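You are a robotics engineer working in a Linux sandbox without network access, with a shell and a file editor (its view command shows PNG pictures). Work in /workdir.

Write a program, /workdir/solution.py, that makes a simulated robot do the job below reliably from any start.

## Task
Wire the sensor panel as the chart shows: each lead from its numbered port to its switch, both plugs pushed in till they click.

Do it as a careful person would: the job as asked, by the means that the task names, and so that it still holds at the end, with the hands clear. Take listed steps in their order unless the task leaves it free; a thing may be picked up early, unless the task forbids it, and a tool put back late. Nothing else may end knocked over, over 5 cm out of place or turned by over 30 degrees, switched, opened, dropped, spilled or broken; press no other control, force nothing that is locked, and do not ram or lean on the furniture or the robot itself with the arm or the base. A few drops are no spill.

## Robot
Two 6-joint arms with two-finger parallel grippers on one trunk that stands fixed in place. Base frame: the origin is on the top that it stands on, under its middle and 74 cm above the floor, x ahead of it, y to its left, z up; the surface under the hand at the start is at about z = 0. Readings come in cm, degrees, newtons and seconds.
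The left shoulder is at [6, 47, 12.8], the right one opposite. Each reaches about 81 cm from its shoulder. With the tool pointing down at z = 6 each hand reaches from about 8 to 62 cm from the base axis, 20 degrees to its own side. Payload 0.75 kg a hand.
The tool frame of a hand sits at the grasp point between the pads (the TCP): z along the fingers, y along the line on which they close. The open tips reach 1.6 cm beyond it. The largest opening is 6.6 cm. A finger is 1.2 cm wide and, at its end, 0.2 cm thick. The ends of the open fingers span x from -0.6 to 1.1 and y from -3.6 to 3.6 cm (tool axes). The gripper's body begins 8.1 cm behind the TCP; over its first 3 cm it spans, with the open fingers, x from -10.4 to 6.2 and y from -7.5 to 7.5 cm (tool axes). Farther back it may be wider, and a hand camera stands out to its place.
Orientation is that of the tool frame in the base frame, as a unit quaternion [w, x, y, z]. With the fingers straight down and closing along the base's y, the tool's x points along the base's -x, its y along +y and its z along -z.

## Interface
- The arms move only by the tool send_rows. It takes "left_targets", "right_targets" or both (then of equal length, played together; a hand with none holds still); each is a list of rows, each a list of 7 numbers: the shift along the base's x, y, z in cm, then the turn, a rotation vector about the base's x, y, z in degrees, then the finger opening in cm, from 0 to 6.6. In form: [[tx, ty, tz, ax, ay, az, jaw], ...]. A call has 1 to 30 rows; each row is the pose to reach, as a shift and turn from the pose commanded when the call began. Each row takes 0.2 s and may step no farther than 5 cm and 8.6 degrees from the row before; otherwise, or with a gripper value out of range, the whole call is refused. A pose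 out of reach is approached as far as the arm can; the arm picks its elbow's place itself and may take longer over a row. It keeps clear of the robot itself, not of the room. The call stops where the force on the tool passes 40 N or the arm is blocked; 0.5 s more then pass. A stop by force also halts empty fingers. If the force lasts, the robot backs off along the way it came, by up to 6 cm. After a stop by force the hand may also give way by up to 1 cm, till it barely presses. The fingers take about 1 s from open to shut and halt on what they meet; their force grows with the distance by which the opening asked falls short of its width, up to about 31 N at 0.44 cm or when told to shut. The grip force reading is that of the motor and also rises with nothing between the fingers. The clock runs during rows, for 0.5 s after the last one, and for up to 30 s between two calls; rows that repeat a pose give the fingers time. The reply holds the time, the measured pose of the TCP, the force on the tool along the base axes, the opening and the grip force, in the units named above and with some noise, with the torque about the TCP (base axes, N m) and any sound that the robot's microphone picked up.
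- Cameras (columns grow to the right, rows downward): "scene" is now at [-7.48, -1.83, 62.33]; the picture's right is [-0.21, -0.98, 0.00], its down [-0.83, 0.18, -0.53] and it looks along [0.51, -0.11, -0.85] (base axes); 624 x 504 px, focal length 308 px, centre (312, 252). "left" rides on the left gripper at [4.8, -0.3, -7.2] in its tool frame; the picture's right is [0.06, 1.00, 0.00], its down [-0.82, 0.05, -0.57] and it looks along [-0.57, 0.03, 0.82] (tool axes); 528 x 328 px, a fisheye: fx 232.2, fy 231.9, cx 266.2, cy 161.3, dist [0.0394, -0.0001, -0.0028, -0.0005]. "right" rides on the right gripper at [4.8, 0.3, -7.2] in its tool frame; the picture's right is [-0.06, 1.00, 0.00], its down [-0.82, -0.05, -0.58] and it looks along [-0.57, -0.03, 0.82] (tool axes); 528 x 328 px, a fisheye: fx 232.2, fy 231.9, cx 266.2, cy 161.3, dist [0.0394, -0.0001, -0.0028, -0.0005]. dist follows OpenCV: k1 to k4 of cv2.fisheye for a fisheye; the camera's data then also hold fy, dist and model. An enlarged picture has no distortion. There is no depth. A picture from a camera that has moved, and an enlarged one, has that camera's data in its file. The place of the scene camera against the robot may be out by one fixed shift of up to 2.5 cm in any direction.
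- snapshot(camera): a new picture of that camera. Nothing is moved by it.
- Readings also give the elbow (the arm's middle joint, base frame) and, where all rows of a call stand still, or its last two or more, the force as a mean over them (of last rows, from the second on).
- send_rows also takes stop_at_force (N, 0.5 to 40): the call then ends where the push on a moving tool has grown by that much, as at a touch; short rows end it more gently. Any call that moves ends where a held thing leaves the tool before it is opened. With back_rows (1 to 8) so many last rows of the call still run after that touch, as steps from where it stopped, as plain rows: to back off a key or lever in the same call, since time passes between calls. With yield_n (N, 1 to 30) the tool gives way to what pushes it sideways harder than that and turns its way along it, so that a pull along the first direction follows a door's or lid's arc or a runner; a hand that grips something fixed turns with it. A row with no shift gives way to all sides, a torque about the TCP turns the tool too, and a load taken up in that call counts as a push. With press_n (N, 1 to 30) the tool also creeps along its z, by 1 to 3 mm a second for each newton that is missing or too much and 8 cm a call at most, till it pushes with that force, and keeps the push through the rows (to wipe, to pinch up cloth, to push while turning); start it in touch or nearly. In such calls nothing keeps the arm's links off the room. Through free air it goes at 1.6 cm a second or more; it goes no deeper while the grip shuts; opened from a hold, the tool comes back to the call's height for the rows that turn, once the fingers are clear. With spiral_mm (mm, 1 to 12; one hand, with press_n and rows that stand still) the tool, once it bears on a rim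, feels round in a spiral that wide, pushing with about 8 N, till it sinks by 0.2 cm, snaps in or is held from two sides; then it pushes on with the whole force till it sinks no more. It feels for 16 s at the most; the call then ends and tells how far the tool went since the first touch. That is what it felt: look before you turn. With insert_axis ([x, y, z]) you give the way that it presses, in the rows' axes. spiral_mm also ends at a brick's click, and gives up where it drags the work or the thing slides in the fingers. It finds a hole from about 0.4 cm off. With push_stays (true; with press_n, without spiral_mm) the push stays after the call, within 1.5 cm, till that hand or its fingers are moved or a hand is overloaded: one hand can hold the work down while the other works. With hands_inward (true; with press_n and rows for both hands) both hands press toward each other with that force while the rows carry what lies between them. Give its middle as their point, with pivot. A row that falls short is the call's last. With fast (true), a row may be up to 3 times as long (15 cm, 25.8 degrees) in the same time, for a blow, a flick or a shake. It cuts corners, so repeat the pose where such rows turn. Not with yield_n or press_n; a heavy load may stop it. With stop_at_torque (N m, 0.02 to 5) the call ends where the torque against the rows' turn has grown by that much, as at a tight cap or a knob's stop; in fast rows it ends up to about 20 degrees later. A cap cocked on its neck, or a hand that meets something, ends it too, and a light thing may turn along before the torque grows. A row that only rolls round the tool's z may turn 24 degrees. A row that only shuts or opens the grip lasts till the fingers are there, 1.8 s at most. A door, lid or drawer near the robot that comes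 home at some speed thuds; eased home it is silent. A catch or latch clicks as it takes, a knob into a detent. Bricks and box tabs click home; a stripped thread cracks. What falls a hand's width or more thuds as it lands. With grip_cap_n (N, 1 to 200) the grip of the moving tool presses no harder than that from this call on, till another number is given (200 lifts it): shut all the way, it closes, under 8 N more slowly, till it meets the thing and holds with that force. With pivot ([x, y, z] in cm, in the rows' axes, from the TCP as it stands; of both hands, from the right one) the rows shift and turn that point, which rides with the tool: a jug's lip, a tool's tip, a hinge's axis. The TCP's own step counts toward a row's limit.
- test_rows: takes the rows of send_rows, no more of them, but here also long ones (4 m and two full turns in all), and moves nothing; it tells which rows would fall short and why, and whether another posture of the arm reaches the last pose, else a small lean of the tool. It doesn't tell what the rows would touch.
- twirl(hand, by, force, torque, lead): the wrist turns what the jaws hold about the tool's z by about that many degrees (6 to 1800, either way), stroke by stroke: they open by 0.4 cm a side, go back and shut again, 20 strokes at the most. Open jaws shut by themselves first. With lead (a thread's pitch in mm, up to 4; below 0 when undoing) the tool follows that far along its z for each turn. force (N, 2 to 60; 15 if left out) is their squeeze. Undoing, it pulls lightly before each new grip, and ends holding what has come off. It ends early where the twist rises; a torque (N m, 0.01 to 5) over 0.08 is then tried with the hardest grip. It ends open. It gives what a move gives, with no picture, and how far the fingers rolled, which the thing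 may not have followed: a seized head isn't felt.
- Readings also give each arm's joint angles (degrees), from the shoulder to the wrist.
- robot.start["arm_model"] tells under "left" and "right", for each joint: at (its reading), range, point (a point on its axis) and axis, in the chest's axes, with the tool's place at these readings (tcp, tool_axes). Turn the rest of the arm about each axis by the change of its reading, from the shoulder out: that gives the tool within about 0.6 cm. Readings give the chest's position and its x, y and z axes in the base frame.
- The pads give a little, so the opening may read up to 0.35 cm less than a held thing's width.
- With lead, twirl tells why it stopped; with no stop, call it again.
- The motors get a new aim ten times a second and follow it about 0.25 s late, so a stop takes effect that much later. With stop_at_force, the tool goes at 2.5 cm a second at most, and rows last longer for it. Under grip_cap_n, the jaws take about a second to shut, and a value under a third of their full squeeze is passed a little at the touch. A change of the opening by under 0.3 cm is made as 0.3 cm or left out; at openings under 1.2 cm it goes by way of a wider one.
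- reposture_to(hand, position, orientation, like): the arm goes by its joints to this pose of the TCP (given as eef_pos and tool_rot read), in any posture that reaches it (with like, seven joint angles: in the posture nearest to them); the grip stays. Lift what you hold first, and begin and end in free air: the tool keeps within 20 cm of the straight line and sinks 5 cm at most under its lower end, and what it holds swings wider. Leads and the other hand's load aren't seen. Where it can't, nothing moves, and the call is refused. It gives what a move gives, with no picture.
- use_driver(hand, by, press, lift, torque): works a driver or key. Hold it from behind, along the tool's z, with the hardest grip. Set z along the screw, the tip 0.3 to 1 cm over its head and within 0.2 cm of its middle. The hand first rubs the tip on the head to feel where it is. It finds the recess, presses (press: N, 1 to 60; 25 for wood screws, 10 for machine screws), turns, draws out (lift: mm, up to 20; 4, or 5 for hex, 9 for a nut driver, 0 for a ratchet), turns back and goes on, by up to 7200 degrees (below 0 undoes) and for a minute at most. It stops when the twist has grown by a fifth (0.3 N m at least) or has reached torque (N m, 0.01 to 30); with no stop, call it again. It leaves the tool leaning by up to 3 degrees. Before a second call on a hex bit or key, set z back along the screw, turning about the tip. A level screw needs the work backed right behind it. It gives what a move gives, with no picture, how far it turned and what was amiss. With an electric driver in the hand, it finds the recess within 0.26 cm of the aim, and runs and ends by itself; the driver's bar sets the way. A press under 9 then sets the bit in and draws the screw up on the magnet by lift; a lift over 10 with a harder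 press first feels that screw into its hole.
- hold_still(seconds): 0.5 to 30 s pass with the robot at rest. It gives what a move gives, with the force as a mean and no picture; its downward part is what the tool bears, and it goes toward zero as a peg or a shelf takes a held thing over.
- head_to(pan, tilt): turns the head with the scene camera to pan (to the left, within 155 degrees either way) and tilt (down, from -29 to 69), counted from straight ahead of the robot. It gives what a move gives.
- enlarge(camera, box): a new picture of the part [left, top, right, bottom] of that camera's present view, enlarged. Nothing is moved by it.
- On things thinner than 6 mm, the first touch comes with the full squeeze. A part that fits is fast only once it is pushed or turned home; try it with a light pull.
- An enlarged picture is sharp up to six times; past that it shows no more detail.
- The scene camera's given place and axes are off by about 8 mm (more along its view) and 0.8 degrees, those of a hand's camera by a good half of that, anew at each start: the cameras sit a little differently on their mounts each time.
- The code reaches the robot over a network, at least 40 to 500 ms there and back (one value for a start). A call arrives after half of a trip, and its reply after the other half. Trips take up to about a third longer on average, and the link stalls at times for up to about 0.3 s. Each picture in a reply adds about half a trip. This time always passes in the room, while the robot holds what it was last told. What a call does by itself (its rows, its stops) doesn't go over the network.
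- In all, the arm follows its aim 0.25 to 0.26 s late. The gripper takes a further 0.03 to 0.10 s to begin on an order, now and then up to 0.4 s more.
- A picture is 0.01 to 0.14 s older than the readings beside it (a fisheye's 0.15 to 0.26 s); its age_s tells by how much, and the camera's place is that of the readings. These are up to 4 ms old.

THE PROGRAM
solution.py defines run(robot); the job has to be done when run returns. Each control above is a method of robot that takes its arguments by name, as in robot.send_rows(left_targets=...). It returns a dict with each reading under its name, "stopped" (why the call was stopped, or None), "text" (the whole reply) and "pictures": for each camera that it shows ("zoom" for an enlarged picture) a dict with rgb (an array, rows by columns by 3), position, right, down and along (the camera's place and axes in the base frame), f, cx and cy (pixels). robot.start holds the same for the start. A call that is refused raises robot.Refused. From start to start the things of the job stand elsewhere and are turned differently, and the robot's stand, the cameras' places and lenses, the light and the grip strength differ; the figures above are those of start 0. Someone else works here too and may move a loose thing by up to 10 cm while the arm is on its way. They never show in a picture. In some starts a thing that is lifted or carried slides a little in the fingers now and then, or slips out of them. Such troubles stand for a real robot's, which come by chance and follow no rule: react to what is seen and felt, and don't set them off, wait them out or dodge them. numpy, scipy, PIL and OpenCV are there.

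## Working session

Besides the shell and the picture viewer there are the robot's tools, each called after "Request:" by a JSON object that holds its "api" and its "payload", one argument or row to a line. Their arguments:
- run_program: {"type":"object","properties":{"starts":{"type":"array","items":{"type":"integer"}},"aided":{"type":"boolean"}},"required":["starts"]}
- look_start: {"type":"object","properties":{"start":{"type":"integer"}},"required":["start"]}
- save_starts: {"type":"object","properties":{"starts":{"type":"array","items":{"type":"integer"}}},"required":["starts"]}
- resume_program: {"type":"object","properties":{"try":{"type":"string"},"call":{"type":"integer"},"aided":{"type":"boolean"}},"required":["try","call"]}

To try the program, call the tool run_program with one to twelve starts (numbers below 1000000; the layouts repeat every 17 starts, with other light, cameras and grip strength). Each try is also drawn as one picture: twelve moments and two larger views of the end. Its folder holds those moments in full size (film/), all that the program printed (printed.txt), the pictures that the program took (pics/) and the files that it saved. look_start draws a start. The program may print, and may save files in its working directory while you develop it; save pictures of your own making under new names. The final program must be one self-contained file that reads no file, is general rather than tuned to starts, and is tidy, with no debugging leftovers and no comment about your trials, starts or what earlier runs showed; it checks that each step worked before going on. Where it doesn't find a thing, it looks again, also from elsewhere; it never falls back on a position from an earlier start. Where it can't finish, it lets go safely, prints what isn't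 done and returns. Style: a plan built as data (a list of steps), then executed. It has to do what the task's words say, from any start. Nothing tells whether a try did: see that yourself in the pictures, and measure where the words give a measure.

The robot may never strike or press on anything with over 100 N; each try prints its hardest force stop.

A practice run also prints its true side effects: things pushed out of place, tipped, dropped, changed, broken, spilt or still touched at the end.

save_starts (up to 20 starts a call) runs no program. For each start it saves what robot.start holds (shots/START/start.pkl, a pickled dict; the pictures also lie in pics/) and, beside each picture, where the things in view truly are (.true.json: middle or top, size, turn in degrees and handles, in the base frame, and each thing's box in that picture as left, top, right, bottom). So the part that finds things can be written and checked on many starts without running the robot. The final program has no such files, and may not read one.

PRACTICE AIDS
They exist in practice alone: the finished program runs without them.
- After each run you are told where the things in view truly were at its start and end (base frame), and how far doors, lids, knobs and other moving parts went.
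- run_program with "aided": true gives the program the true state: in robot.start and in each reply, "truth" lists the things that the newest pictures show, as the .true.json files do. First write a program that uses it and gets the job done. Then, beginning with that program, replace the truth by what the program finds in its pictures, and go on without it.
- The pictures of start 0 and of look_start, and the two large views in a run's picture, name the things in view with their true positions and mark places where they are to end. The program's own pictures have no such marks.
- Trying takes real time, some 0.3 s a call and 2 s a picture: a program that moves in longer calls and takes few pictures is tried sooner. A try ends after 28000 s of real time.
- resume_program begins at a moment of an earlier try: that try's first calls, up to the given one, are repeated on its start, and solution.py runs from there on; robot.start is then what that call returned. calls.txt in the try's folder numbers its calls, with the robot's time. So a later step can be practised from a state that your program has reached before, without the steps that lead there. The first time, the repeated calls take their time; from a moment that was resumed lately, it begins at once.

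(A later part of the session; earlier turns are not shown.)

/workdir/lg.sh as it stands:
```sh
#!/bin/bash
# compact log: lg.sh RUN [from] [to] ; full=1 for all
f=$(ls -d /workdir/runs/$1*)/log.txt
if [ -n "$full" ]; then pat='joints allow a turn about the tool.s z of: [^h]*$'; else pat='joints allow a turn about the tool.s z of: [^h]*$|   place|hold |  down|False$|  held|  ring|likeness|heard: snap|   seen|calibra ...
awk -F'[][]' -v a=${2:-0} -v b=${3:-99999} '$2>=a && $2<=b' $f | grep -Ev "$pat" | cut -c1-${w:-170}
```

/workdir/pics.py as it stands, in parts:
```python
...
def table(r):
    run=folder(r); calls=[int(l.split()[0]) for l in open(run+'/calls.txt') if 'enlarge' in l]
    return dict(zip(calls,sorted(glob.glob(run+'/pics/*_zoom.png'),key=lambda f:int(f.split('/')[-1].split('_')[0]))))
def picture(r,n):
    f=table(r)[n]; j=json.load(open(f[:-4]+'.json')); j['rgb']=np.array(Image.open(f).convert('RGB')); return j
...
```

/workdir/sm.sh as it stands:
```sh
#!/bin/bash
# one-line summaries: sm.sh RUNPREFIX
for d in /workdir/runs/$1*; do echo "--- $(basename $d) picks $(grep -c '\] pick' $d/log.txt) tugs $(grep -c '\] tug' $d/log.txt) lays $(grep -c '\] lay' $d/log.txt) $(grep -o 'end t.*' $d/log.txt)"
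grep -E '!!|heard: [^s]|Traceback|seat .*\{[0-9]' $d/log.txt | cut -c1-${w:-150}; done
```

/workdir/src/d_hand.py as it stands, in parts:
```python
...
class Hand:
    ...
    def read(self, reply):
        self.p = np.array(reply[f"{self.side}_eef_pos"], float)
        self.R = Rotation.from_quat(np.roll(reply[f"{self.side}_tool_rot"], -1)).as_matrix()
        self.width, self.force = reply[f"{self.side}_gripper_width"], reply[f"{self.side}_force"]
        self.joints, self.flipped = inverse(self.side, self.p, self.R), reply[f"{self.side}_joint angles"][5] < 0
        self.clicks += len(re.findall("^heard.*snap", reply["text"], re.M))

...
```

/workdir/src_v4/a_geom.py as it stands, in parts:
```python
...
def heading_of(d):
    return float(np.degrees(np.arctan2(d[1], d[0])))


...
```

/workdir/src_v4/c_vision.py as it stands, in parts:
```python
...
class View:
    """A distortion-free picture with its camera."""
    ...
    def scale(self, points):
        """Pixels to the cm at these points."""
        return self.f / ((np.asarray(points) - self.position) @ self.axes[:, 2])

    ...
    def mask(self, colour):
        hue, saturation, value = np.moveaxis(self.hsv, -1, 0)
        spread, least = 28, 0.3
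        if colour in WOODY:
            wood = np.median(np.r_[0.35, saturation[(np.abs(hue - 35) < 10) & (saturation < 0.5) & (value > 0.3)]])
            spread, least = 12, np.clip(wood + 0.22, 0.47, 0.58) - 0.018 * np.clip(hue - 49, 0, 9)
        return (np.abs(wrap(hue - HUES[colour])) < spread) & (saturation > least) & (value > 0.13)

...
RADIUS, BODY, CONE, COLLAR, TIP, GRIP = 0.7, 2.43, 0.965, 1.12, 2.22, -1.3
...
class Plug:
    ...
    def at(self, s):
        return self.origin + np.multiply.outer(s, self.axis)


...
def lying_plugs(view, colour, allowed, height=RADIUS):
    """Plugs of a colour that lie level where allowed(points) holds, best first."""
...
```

```bash
cd /workdir && ./sm.sh 035 | cut -c1-120 | uniq -c | head -70; ./lg.sh 035_start30 0 420
```

```text
      1 --- 035_start18 picks 16 tugs 2 lays 1 end t 945.9
      1 [332] !! another lead lies across the blue plug
      1 [351]    ** ['heard: pop']
      1 [351] !! the blue plug has slipped out
      1 [490]    ** ['heard: thud', 'stopped in row 6 (left hand): the held thing left the tool; the commanded pose is now the m
      1 [490] !! stopped in row 6 (left hand): the held thing left the tool; the commanded pose is now the measured one
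      1 [610] !! the purple plug has moved
      1 --- 035_start22 picks 11 tugs 0 lays 0 end t 729.6
      1 [374] !! another lead lies across the yellow plug
      1 --- 035_start23 picks 11 tugs 2 lays 0 end t 903.9
      1 [447] !! another lead lies across the yellow plug
      1 --- 035_start25 picks 13 tugs 1 lays 1 end t 753.8
      1 [68] !! stopped in row 4 (left hand): the held thing left the tool; the commanded pose is now the measured one
      1 [211] !! the fingers didn't close on the green plug alone
      1 [268] !! another lead lies across the blue plug
      1 --- 035_start27 picks 11 tugs 0 lays 0 end t 819.0
      1 [174] !! the fingers didn't close on the purple plug alone
      1 [176]    ** ['heard: thud, thud']
      1 --- 035_start30 picks 14 tugs 8 lays 2 end t 1076.0
      1 [195] !! the orange lead can't be taken where it lies
      1 [199] !! the orange lead can't be taken where it lies
      1 [203] !! the orange lead can't be taken where it lies
      1 [205] !! the orange lead can't be taken where it lies
      1 [207] !! the orange lead can't be taken where it lies
      1 [361] !! the right arm fell short
      1 [553] !! another lead lies across the yellow plug
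      1 [567] !! another lead lies across the yellow plug
      1 [679] !! the orange lead can't be taken where it lies
      1 [684] !! the orange lead can't be taken where it lies
      1 [688] !! the orange lead can't be taken where it lies
      1 [690] !! the orange lead can't be taken where it lies
      1 [692] !! the orange lead can't be taken where it lies
      1 [774] !! the orange lead can't be taken where it lies
      1 [779] !! the orange lead can't be taken where it lies
      1 [784] !! the orange lead can't be taken where it lies
      1 [788] !! the orange lead can't be taken where it lies
      1 [790] !! the orange lead can't be taken where it lies
      1 [792] !! the orange lead can't be taken where it lies
      1 [823] !! the orange lead can't be taken where it lies
      1 --- 035_start31 picks 13 tugs 3 lays 1 end t 970.5
      1 [413] !! another lead lies across the blue plug
      1 [427] !! another lead lies across the blue plug
      1 [454] !! the fingers missed the blue cord
      1 --- 035_start32 picks 11 tugs 4 lays 0 end t 840.7
      1 [238] !! the fingers didn't close on the orange plug alone
      1 --- 035_start33 picks 12 tugs 1 lays 1 end t 1003.4
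      1 [49] !! stopped in row 1 (left hand): the force on the tool passed its limit at 40 N (the readings are from after the st
      1 [317]   seat 1:-0.07(0.02) 2:-0.05(-0.00) 3:-0.06(0.00) 5:-0.03(0.00) 7:-0.04(-0.00) 9:-0.05(0.17) {9}
      1 [361]   seat 1:-0.06(0.03) 2:-0.04(0.00) 3:-0.05(0.01) 5:-0.03(-0.00) 7:-0.03(-0.00) 8:-0.21(0.00) 9:-0.04(0.18) {9}
      1 [384]   seat 1:-0.06(0.03) 2:-0.05(0.00) 3:-0.05(0.01) 5:-0.03(-0.00) 7:-0.03(-0.00) 8:-0.06(0.15) 9:-0.05(0.17) {8, 9}
      1 [429]   seat 1:-0.07(0.03) 2:-0.05(0.00) 3:-0.06(0.01) 5:-0.03(-0.00) 6:-0.04(0.00) 7:-0.03(-0.00) 8:-0.18(0.04) 9:-0.05
      1 [472]   seat 0:-0.03(0.00) 1:-0.08(0.01) 2:-0.04(0.00) 3:-0.05(0.01) 5:-0.03(-0.00) 6:-0.04(0.00) 7:-0.03(0.00) 8:-0.08(
      1 [513]   seat 0:-0.03(-0.00) 1:-0.08(0.01) 2:-0.04(0.01) 3:-0.05(0.01) 4:-0.05(0.00) 5:-0.03(0.00) 6:-0.04(0.00) 7:-0.03(
      1 [519]   seat 0:-0.02(0.01) 1:-0.08(0.01) 2:-0.04(0.01) 3:-0.05(0.01) 4:-0.05(0.00) 5:-0.03(-0.00) 6:-0.04(0.00) 7:-0.03(
      1 [530]    ** ['heard: pop']
[15] == read_panel 0
[20] wiring {'orange': (1, 2), 'yellow': (0, 4), 'green': (7, 3), 'blue': (8, 6), 'purple': (9, 5)} [43.   23.72  5.  ] 0.77
[20] == measure_panel 0
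[23]    socket [ 1.22 -1.49  0.55] 3 0.98
[23]    socket [ 0.96 -4.83  0.61] 4 0.95
[29]    socket [ 1.51 -3.48 -0.88] 6 0.97
[29]    socket [ 1.65 -0.14 -1.05] 5 0.99
[29]    socket [ 1.98  6.59 -1.42] 4 0.96
[31] scene shift [ 1.36 -0.82 -0.  ] [array([1.04, 0.18, 0.58]), array([ 1.67, -1.81, -1.05])]
[31] == survey 0
[33]   seat  set()
[33] survey {'o': [(40, 35, 91, 0.89), (40, -11, -88, 0.79)], 'y': [(23, 31, 87, 0.98), (21, -16, -92, 0.9)], 'g': [(38, 25, 84, 0.96), (43, -21, -82, 0.95)], 'b': [(27, 
[33] == plug_in green 7 0
[35]   seat  set()
[35] survey {'o': [(40, 35, 91, 0.9), (40, -11, -89, 0.8)], 'y': [(23, 31, 88, 0.97), (21, -16, -92, 0.9)], 'g': [(43, -21, -81, 0.95), (38, 25, 85, 0.95)], 'b': [(27, 17
[36] pick green left -20 35 -8 3.1 gap 6.4
[45]    shut 1.28 [-0.06  0.04  0.05]
[48] insert green 3 left 0
[56]    socket [-0.28  0.01 -0.15] 3 0.97
[72]    push 10 [1.04 0.05 0.  ] [ 0.6  -0.65 -0.99] True
[76] == plug_in green 7 1
[80]   seat 3:-0.04(0.00) set()
[80] survey {'o': [(39, 35, 92, 0.9)], 'y': [(21, 31, 94, 0.98), (22, -15, -90, 0.9)], 'g': [(20, -4, -29, 0.98)], 'b': [(27, -29, -88, 0.98), (27, 17, 89, 0.97)], 'p': [
[81] pick green right 0 28 0 1.0 gap 24.8
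[90]    shut 1.3 [-0.19  0.    0.16]
[92] insert green 7 right 0
[96]    socket [-0.03  0.19  0.41] 7 0.34
[112]    push 10 [ 1.04  0.03 -0.01] [-0.4  -0.45  1.17] True
[116] == plug_in green 3 0
[121]   seat 3:-0.04(-0.01) 7:-0.05(0.00) set()
[121] survey {'o': [(39, 35, 93, 0.9)], 'y': [(21, 31, 95, 0.98), (22, -15, -90, 0.96)], 'b': [(27, -29, -89, 0.98), (27, 17, 90, 0.97)], 'p': [(32, -31, -85, 0.95), (32,
[121] == plug_in orange 1 0
[125]   seat 3:-0.04(0.00) 7:-0.05(-0.00) set()
[125] survey {'o': [(39, 35, 92, 0.89)], 'y': [(21, 31, 94, 0.98), (22, -15, -90, 0.97)], 'b': [(27, -29, -89, 0.98), (27, 17, 90, 0.97)], 'p': [(32, -31, -85, 0.95), (32
[126] pick orange left -10 22 0 0.8 gap 5.5
[135]    shut 1.3 [ 0.02 -0.01 -0.06]
[138] insert orange 1 left 0
[146]    socket [ 0.03  0.38 -0.14] 1 0.89
[160]    push 10 [1.15 0.01 0.03] [ 0.36 -0.49 -0.55] True
[164] == plug_in orange 2 0
[169]   seat 1:-0.08(0.00) 3:-0.04(-0.00) 7:-0.06(-0.00) set()
[169] survey {'y': [(21, 31, 95, 0.98), (22, -15, -92, 0.94)], 'b': [(26, 17, 92, 0.98), (27, -29, -88, 0.96)], 'p': [(32, -31, -85, 0.96), (31, 15, 76, 0.95)]}
[174] tug orange [19.4  7.2  0.7] 136 right 0 28 0 gap 25.2 to [13.11 12.89  2.64]
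[179]    cord [0.64 0.65 0.  ] [0.77 0.79 0.  ]
[182]    touch 0.2 0.25 2.6
[183]    touch 0.4 0.42 6.4
[184]    touch 0.6 0.62 9.5
[185]    touch 0.6 0.62 10.2
[186]    shut 0.3 [-0.12 -0.13  0.78]
[190] == plug_in orange 2 1
[195]   seat 1:-0.08(0.00) 3:-0.04(-0.00) 7:-0.06(-0.00) set()
[195] survey {'y': [(21, 31, 95, 0.98), (22, -15, -85, 0.94)], 'b': [(27, -29, -87, 0.96), (26, 17, 92, 0.96)], 'p': [(32, -31, -85, 0.96), (31, 15, 76, 0.92)]}
[195] !! the orange lead can't be taken where it lies
[195] == plug_in orange 2 2
[199]   seat 1:-0.08(0.00) 3:-0.04(-0.00) 7:-0.06(-0.01) set()
[199] survey {'y': [(21, 31, 94, 0.98), (22, -15, -86, 0.92)], 'b': [(27, -29, -87, 0.96), (26, 17, 92, 0.94)], 'p': [(32, -31, -85, 0.96), (31, 15, 76, 0.92)]}
[199] !! the orange lead can't be taken where it lies
[199] == plug_in orange 2 3
[203] survey {'y': [(21, 31, 94, 0.98), (22, -16, -86, 0.9)], 'b': [(27, -30, -89, 0.98), (27, 17, 92, 0.94)], 'p': [(32, -31, -86, 0.94), (32, 15, 76, 0.91)]}
[203] !! the orange lead can't be taken where it lies
[203] == plug_in orange 2 4
[205] survey {'y': [(21, 31, 94, 0.98), (22, -16, -86, 0.89)], 'b': [(27, -30, -89, 0.98), (27, 17, 91, 0.94)], 'p': [(32, -31, -86, 0.94), (32, 15, 77, 0.91)]}
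[205] !! the orange lead can't be taken where it lies
[205] == plug_in orange 2 5
[207] survey {'y': [(21, 31, 94, 0.97), (22, -16, -86, 0.9)], 'b': [(27, -30, -89, 0.98), (27, 17, 91, 0.94)], 'p': [(32, -31, -86, 0.95), (32, 15, 77, 0.92)]}
[207] !! the orange lead can't be taken where it lies
[207] == plug_in orange 2 6
[211] survey {'y': [(21, 31, 93, 0.98), (22, -15, -86, 0.9)], 'b': [(27, -29, -88, 0.99), (27, 17, 90, 0.95)], 'p': [(32, -30, -85, 0.95), (32, 16, 77, 0.94)]}
[214] tug orange [16.2 15.   0.7] 52 left 0 28 0 gap 28.3 to [22.9  24.87  2.64]
[219]    cord [-0.91  0.71  0.  ] [-1.03  0.81  0.  ]
[222]    touch 0.2 0.06 3.0
[223]    touch 0.4 0.05 1.3
[224]    touch 0.6 0.04 2.1
[225]    touch 0.8 0.2 8.5
[226]    touch 0.8 0.2 10.5
[227]    shut 0.31 [ 0.17 -0.09  0.18]
[231] == plug_in orange 2 7
[234] survey {'y': [(21, 31, 88, 0.98), (22, -15, -86, 0.9)], 'b': [(27, -29, -88, 0.99), (27, 17, 91, 0.97)], 'p': [(32, 16, 76, 0.96), (32, -30, -85, 0.95)]}
[239] tug orange [13.4 18.8  0.7] 54 left 0 28 0 gap 31.0 to [28.91 20.87  2.64]
[244]    cord [-1.07  0.77  0.  ] [-1.15  0.83  0.  ]
[247]    touch 0.2 0.07 1.9
[248]    touch 0.4 0.08 2.5
[249]    touch 0.6 0.02 2.5
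[250]    touch 0.8 0.18 6.0
[251]    touch 0.8 0.18 7.5
[252]    shut 0.29 [ 0.18 -0.11  0.18]
[256] == plug_in purple 9 0
[263]   seat 1:-0.09(-0.01) 3:-0.06(-0.02) 7:-0.06(-0.01) set()
[263] survey {'y': [(21, 31, 86, 0.98), (22, -15, -85, 0.93)], 'b': [(27, -29, -90, 0.98), (26, 17, 95, 0.97)], 'p': [(31, 15, 76, 0.94), (32, -31, -86, 0.94)]}
[264] pick purple right 0 28 0 0.0 gap 12.9
[273]    shut 1.3 [-0.26  0.03  0.1 ]
[275] insert purple 9 right 0
[283]    socket [-0.61  0.11  0.43] 9 0.29
[295]    push 10 [ 1.06 -0.01 -0.03] [-0.18 -0.34  0.39] True
[299] == plug_in purple 5 0
[304]   seat 1:-0.10(-0.01) 3:-0.06(-0.02) 7:-0.07(-0.01) 9:-0.04(0.00) set()
[304] survey {'y': [(21, 31, 87, 0.98), (22, -15, -85, 0.94)], 'b': [(26, 17, 93, 0.97), (26, -29, -91, 0.92)], 'p': [(28, -27, 11, 0.96)]}
[305] pick purple right 0 28 0 0.7 gap 16.6
[314]    shut 1.28 [-0.05 -0.03 -0.02]
[316] insert purple 5 right 0
[320]    socket [0.14 0.43 0.29] 5 0.98
[339]    push 12 [ 1.08  0.02 -0.04] [-0.7  -0.67  1.17] True
[343] == plug_in blue 8 0
[349]   seat 1:-0.09(-0.01) 3:-0.05(-0.02) 5:-0.05(0.00) 7:-0.06(-0.01) 9:-0.02(0.01) set()
[349] survey {'y': [(21, 31, 86, 0.98), (22, -15, -85, 0.92)], 'b': [(26, 20, 81, 0.98), (29, -25, -97, 0.83)]}
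[350] pick blue right 0 28 0 6.5 gap 16.5
[361]    ** ['right hand out of reach, approached as far as the arm can: row 18 (row 18: joint 6 at its end (1 is at the shoulder); short by 0.2 cm and 3.0 degrees)']
[361] !! the right arm fell short
[364] == plug_in blue 8 1
[369]   seat 1:-0.10(-0.01) 3:-0.05(-0.02) 5:-0.06(-0.01) 7:-0.06(-0.01) 9:-0.03(0.01) set()
[369] survey {'y': [(21, 31, 86, 0.98), (22, -15, -85, 0.94)], 'b': [(26, 20, 80, 0.98), (29, -25, -95, 0.82)]}
[370] pick blue left 0 28 0 0.2 gap 18.3
[379]    shut 1.3 [-0.01  0.07  0.02]
[381] lay [23.65 14.98  1.72] 75
[386] == plug_in blue 8 2
[392]   seat 1:-0.10(-0.01) 3:-0.05(-0.02) 5:-0.06(-0.01) 7:-0.07(-0.02) 9:-0.02(0.01) set()
[392] survey {'y': [(21, 31, 86, 0.98), (22, -15, -85, 0.94)], 'b': [(24, 14, 75, 0.98)]}
[393] pick blue right 0 28 0 0.0 gap 21.0
[402]    shut 1.3 [0.01 0.11 0.22]
[404] insert blue 8 right 0
[409]    socket [-0.28  0.08  0.47] 7 0.27
```

View /workdir/runs/035_start30/film.png

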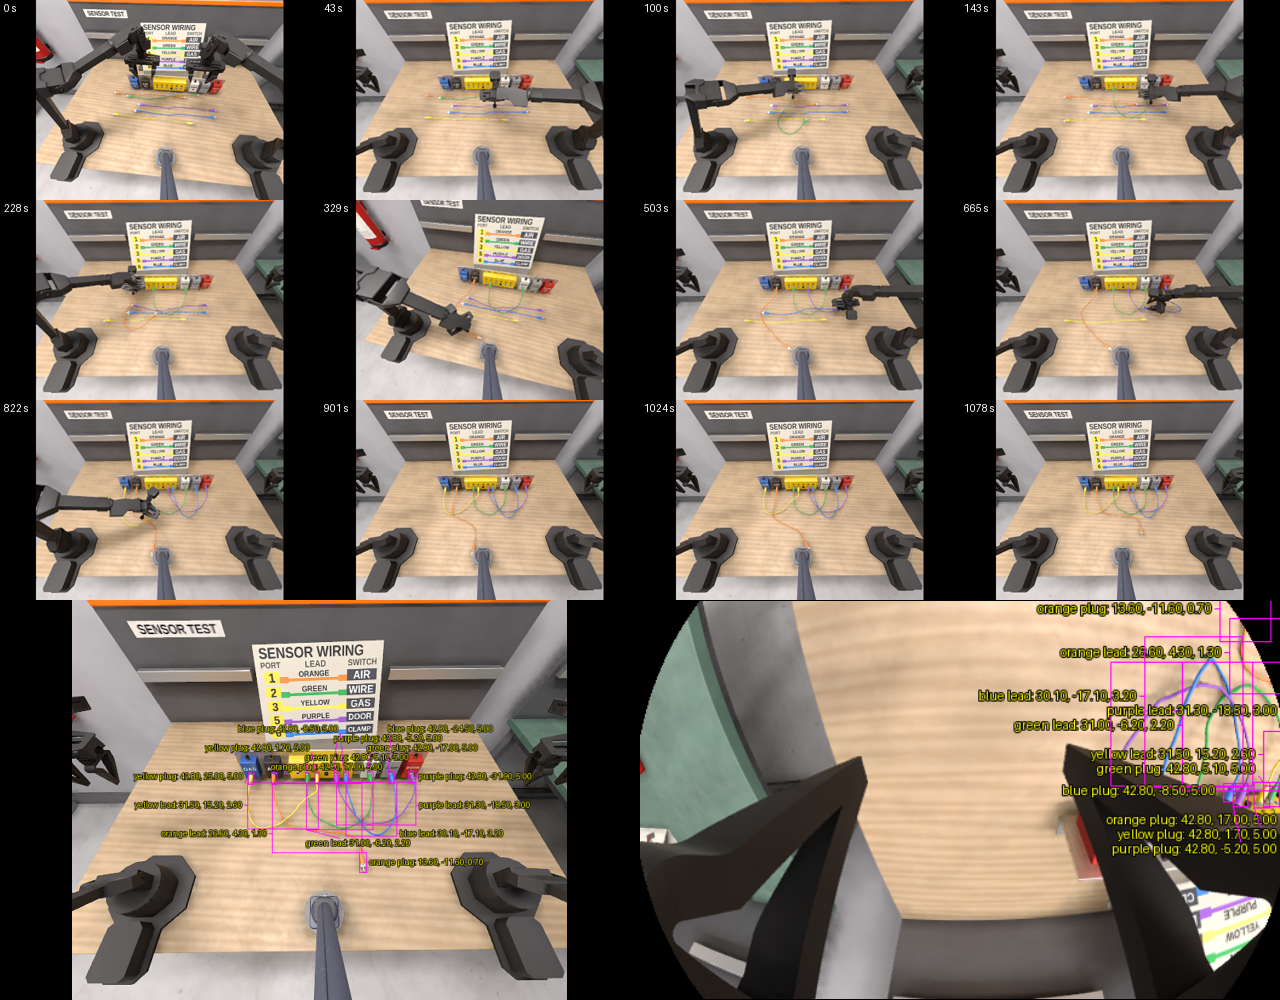

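```bash
cd /workdir && ./lg.sh 035_start30 670 900 | grep -v -E 'touch|seat|!!' | cut -c1-150 | head -60; cat pics.py; cat src/all.py; ls runs/035_start30/pics | tail -12
```

```text
[673] == plug_in orange 2 1
[679] survey {}
[679] == plug_in orange 2 2
[684] survey {}
[684] == plug_in orange 2 3
[688] survey {}
[688] == plug_in orange 2 4
[690] survey {}
[690] == plug_in orange 2 5
[692] survey {}
[692] == plug_in orange 2 6
[696] survey {}
[708] tug orange [16.16 -9.76  0.7 ] 25 right 0 28 0 gap 28.6 to [ 22.86 -15.07   2.64]
[713]    cord [ 0.36 -0.77  0.  ] [ 0.31 -0.67  0.  ]
[723]    shut 0.34 [ 0.37 -0.69  0.02]
[727] == plug_in orange 2 7
[730] survey {}
[742] tug orange [ 19.92 -11.28   0.7 ] 36 right 0 28 0 gap 24.9 to [12.87 -1.09  2.64]
[747]    cord [ 0.44 -0.61  0.  ] [ 0.51 -0.71  0.  ]
[757]    shut 0.3 [ 0.48 -0.57 -0.04]
[761] == survey 0
[769] survey {}
[769] == plug_in orange 2 0
[774] survey {}
[774] == plug_in orange 2 1
[779] survey {}
[779] == plug_in orange 2 2
[784] survey {}
[784] == plug_in orange 2 3
[788] survey {}
[788] == plug_in orange 2 4
[790] survey {}
[790] == plug_in orange 2 5
[792] survey {}
[792] == plug_in orange 2 6
[796] survey {}
[804] tug orange [11.09 -2.    0.7 ] -152 right 0 28 0 gap 33.6 to [ 19.14 -14.92   2.64]
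[810]    cord [-0.51  0.94  0.  ] [-0.42  0.78  0.  ]
[816]    shut 0.3 [-0.08  0.29  1.05]
[820] == plug_in orange 2 7
[823] survey {}
[823] == survey 0
[830] survey {}
[830] end t 1076.0
import sys,glob,subprocess,json
import numpy as np
from PIL import Image
def folder(r): return (glob.glob(f'/workdir/runs/{r}') or glob.glob(f'/workdir/runs/{r}*'))[0]
def table(r):
    run=folder(r); calls=[int(l.split()[0]) for l in open(run+'/calls.txt') if 'enlarge' in l]
    return dict(zip(calls,sorted(glob.glob(run+'/pics/*_zoom.png'),key=lambda f:int(f.split('/')[-1].split('_')[0]))))
def picture(r,n):
    f=table(r)[n]; j=json.load(open(f[:-4]+'.json')); j['rgb']=np.array(Image.open(f).convert('RGB')); return j
if __name__=='__main__':
    import os,shutil
    if os.path.exists('/workdir/v/a.png'): os.remove('/workdir/v/a.png')
    T=table(sys.argv[1]); fs=[]
    for n in sys.argv[4:]: shutil.copy(T[max(k for k in T if k<=int(n))],f'/workdir/v/{n}.png'); fs.append(f'/workdir/v/{n}.png')
    subprocess.run(['python3','/workdir/mont.py','/workdir/v/a.png',sys.argv[2],sys.argv[3]]+fs)
    for f in fs: os.remove(f)
import sys; sys.path.insert(0,'/workdir')
import glob as _g
for _f in sorted(_g.glob('/workdir/src/[a-z]_*.py'))+['/workdir/src/dev.py']: exec(compile(open(_f).read(),_f,'exec'))
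878_scene.json
878_scene.png
879_zoom.json
879_zoom.png
880_zoom.json
880_zoom.png
881_zoom.json
881_zoom.png
882_zoom.json
882_zoom.png
883_zoom.json
883_zoom.png
```

```bash
cd /workdir && grep -n enlarge runs/035_start30/calls.txt | tail -8 | cut -c1-120; python3 pics.py 035_start30 2 0.8 826 827 && cat > /tmp/t1.py <<'EOF'
exec(open('/workdir/src/all.py').read())
import pics
T=pics.table('035_start30')
for n in [k for k in T if k>820 or 165<k<170 or 31<k<34]:
    v=View(pics.picture('035_start30',n))
    for c in ('orange','yellow'):
        print(n,c,[(np.round(p.at(GRIP),1),round(heading_of(p.axis)),round(p.score,2)) for p in lying_plugs(v,c,lambda p:p[:,0]<38)], v.mask(c).sum())
    hue, saturation, value = np.moveaxis(v.hsv, -1, 0)
    print(' wood', np.median(saturation[(np.abs(hue - 35) < 10) & (saturation < 0.5) & (value > 0.3)]))
EOF
python3 /tmp/t1.py
```

```text
810:810 1053.2 s enlarge
822:822 1074.3 s enlarge
823:823 1074.5 s enlarge
826:826 1076.3 s enlarge
827:827 1076.5 s enlarge
828:828 1077.0 s enlarge
829:829 1077.3 s enlarge
830:830 1077.8 s enlarge
32 orange [(array([38.4, 35.9,  0.7]), 91, 0.89)] 1531
32 yellow [(array([21.7, 31.5,  0.7]), 88, 0.98)] 8363
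 wood 0.3510925
33 orange [] 1267
33 yellow [(array([ 20.1, -14.8,   0.7]), -92, 0.9)] 9735
 wood 0.35493237
166 orange [] 1638
166 yellow [(array([19.8, 31.7,  0.7]), 95, 0.98)] 8382
 wood 0.35180724
167 orange [] 898
167 yellow [(array([ 20.4, -14.6,   0.7]), -92, 0.94)] 9764
 wood 0.35521168
168 orange [] 13403
168 yellow [] 76804
 wood 0.36678955
169 orange [] 5702
169 yellow [] 33
 wood 0.3617709
822 orange [] 1623
822 yellow [] 8612
 wood 0.35098064
823 orange [] 1574
823 yellow [] 7964
 wood 0.355795
826 orange [] 1259
826 yellow [] 8120
 wood 0.35220647
827 orange [] 1327
827 yellow [] 9121
 wood 0.35483125
828 orange [] 10661
828 yellow [] 30970
 wood 0.36328986
829 orange [] 6141
829 yellow [] 134597
 wood 0.37234184
830 orange [] 4335
830 yellow [] 42
 wood 0.3609117
```

View /workdir/v/a.png

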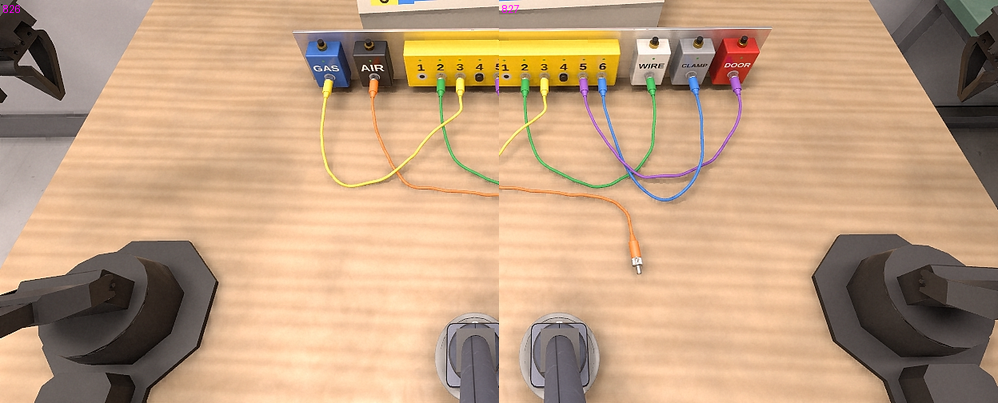

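```bash
cd /workdir && cat > /tmp/t2.py <<'EOF'
exec(open('/workdir/src/all.py').read())
import pics
np.set_printoptions(linewidth=250)
v=View(pics.picture('035_start30',827))
u,w=172,313
print(v.size, v.scale(np.array([13,-11,0.7])))
print((v.hsv[w-6:w+6:2,u-12:u+12,0]).astype(int)); print((v.hsv[w-6:w+6:2,u-12:u+12,1]*100).astype(int)); print((v.hsv[w-6:w+6:2,u-12:u+12,2]*100).astype(int))
im=v.rgb[200:360,90:250]; m=(v.mask('orange')[200:360,90:250]*255).astype(np.uint8)
s=(np.clip((v.hsv[200:360,90:250,1]-0.25)/0.5,0,1)*255).astype(np.uint8)
out=np.hstack([im,np.dstack([m]*3),np.dstack([s]*3)])
cv2.imwrite('/workdir/v/a.png',cv2.resize(out[...,::-1],None,fx=2.5,fy=2.5,interpolation=cv2.INTER_NEAREST))
EOF
python3 /tmp/t2.py
```

```text
[624 504] 8.66915243963191
[[27 25 25 25 26 26 27 27 28 28 28 27 26 25 24 25 26 27 27 27 27 27 27 27]
 [27 26 25 25 25 26 26 27 28 28 28 27 26 25 24 24 25 26 26 26 27 28 27 27]
 [26 25 24 24 25 26 26 27 28 28 28 27 26 26 25 24 25 26 26 26 26 27 27 27]
 [27 26 25 25 25 25 26 27 28 28 28 27 26 26 25 24 24 25 26 26 26 27 28 28]
 [27 27 26 25 24 25 26 26 27 28 29 27 27 26 26 25 24 24 25 26 27 27 27 28]
 [28 28 27 25 25 25 25 26 27 27 28 27 26 26 26 25 24 24 25 26 26 27 27 27]]
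[[37 44 56 67 69 65 59 53 48 49 53 60 66 70 66 52 41 36 35 35 36 36 35 35]
 [36 41 52 65 69 67 61 55 49 47 50 56 63 68 68 59 46 38 36 36 36 36 36 36]
 [36 39 47 60 68 68 63 57 51 47 48 54 60 66 69 65 51 41 37 37 37 37 37 37]
 [36 37 43 55 66 68 64 58 52 47 47 51 57 63 68 67 56 44 38 37 37 37 37 36]
 [35 36 41 50 62 68 66 60 53 47 45 49 55 61 66 68 61 48 39 36 36 36 36 36]
 [34 35 38 45 57 67 68 63 57 50 46 47 53 59 65 69 66 53 41 36 34 34 35 34]]
[[81 83 86 91 97 99 99 99 99 99 99 99 99 94 89 89 87 85 85 84 83 83 84 85]
 [80 80 82 88 95 98 99 99 99 99 99 99 99 97 91 86 84 82 81 81 80 80 81 83]
 [78 78 81 86 93 97 99 99 99 99 99 99 99 98 93 86 84 81 80 79 79 79 80 81]
 [77 77 79 84 90 96 99 99 99 99 99 99 99 99 96 89 84 82 79 78 77 78 79 80]
 [77 76 77 82 88 95 98 99 99 99 99 99 99 99 98 93 86 83 80 78 77 78 78 80]
 [78 77 78 81 86 92 97 99 99 99 99 99 99 99 99 95 88 84 81 79 78 78 79 80]]
```

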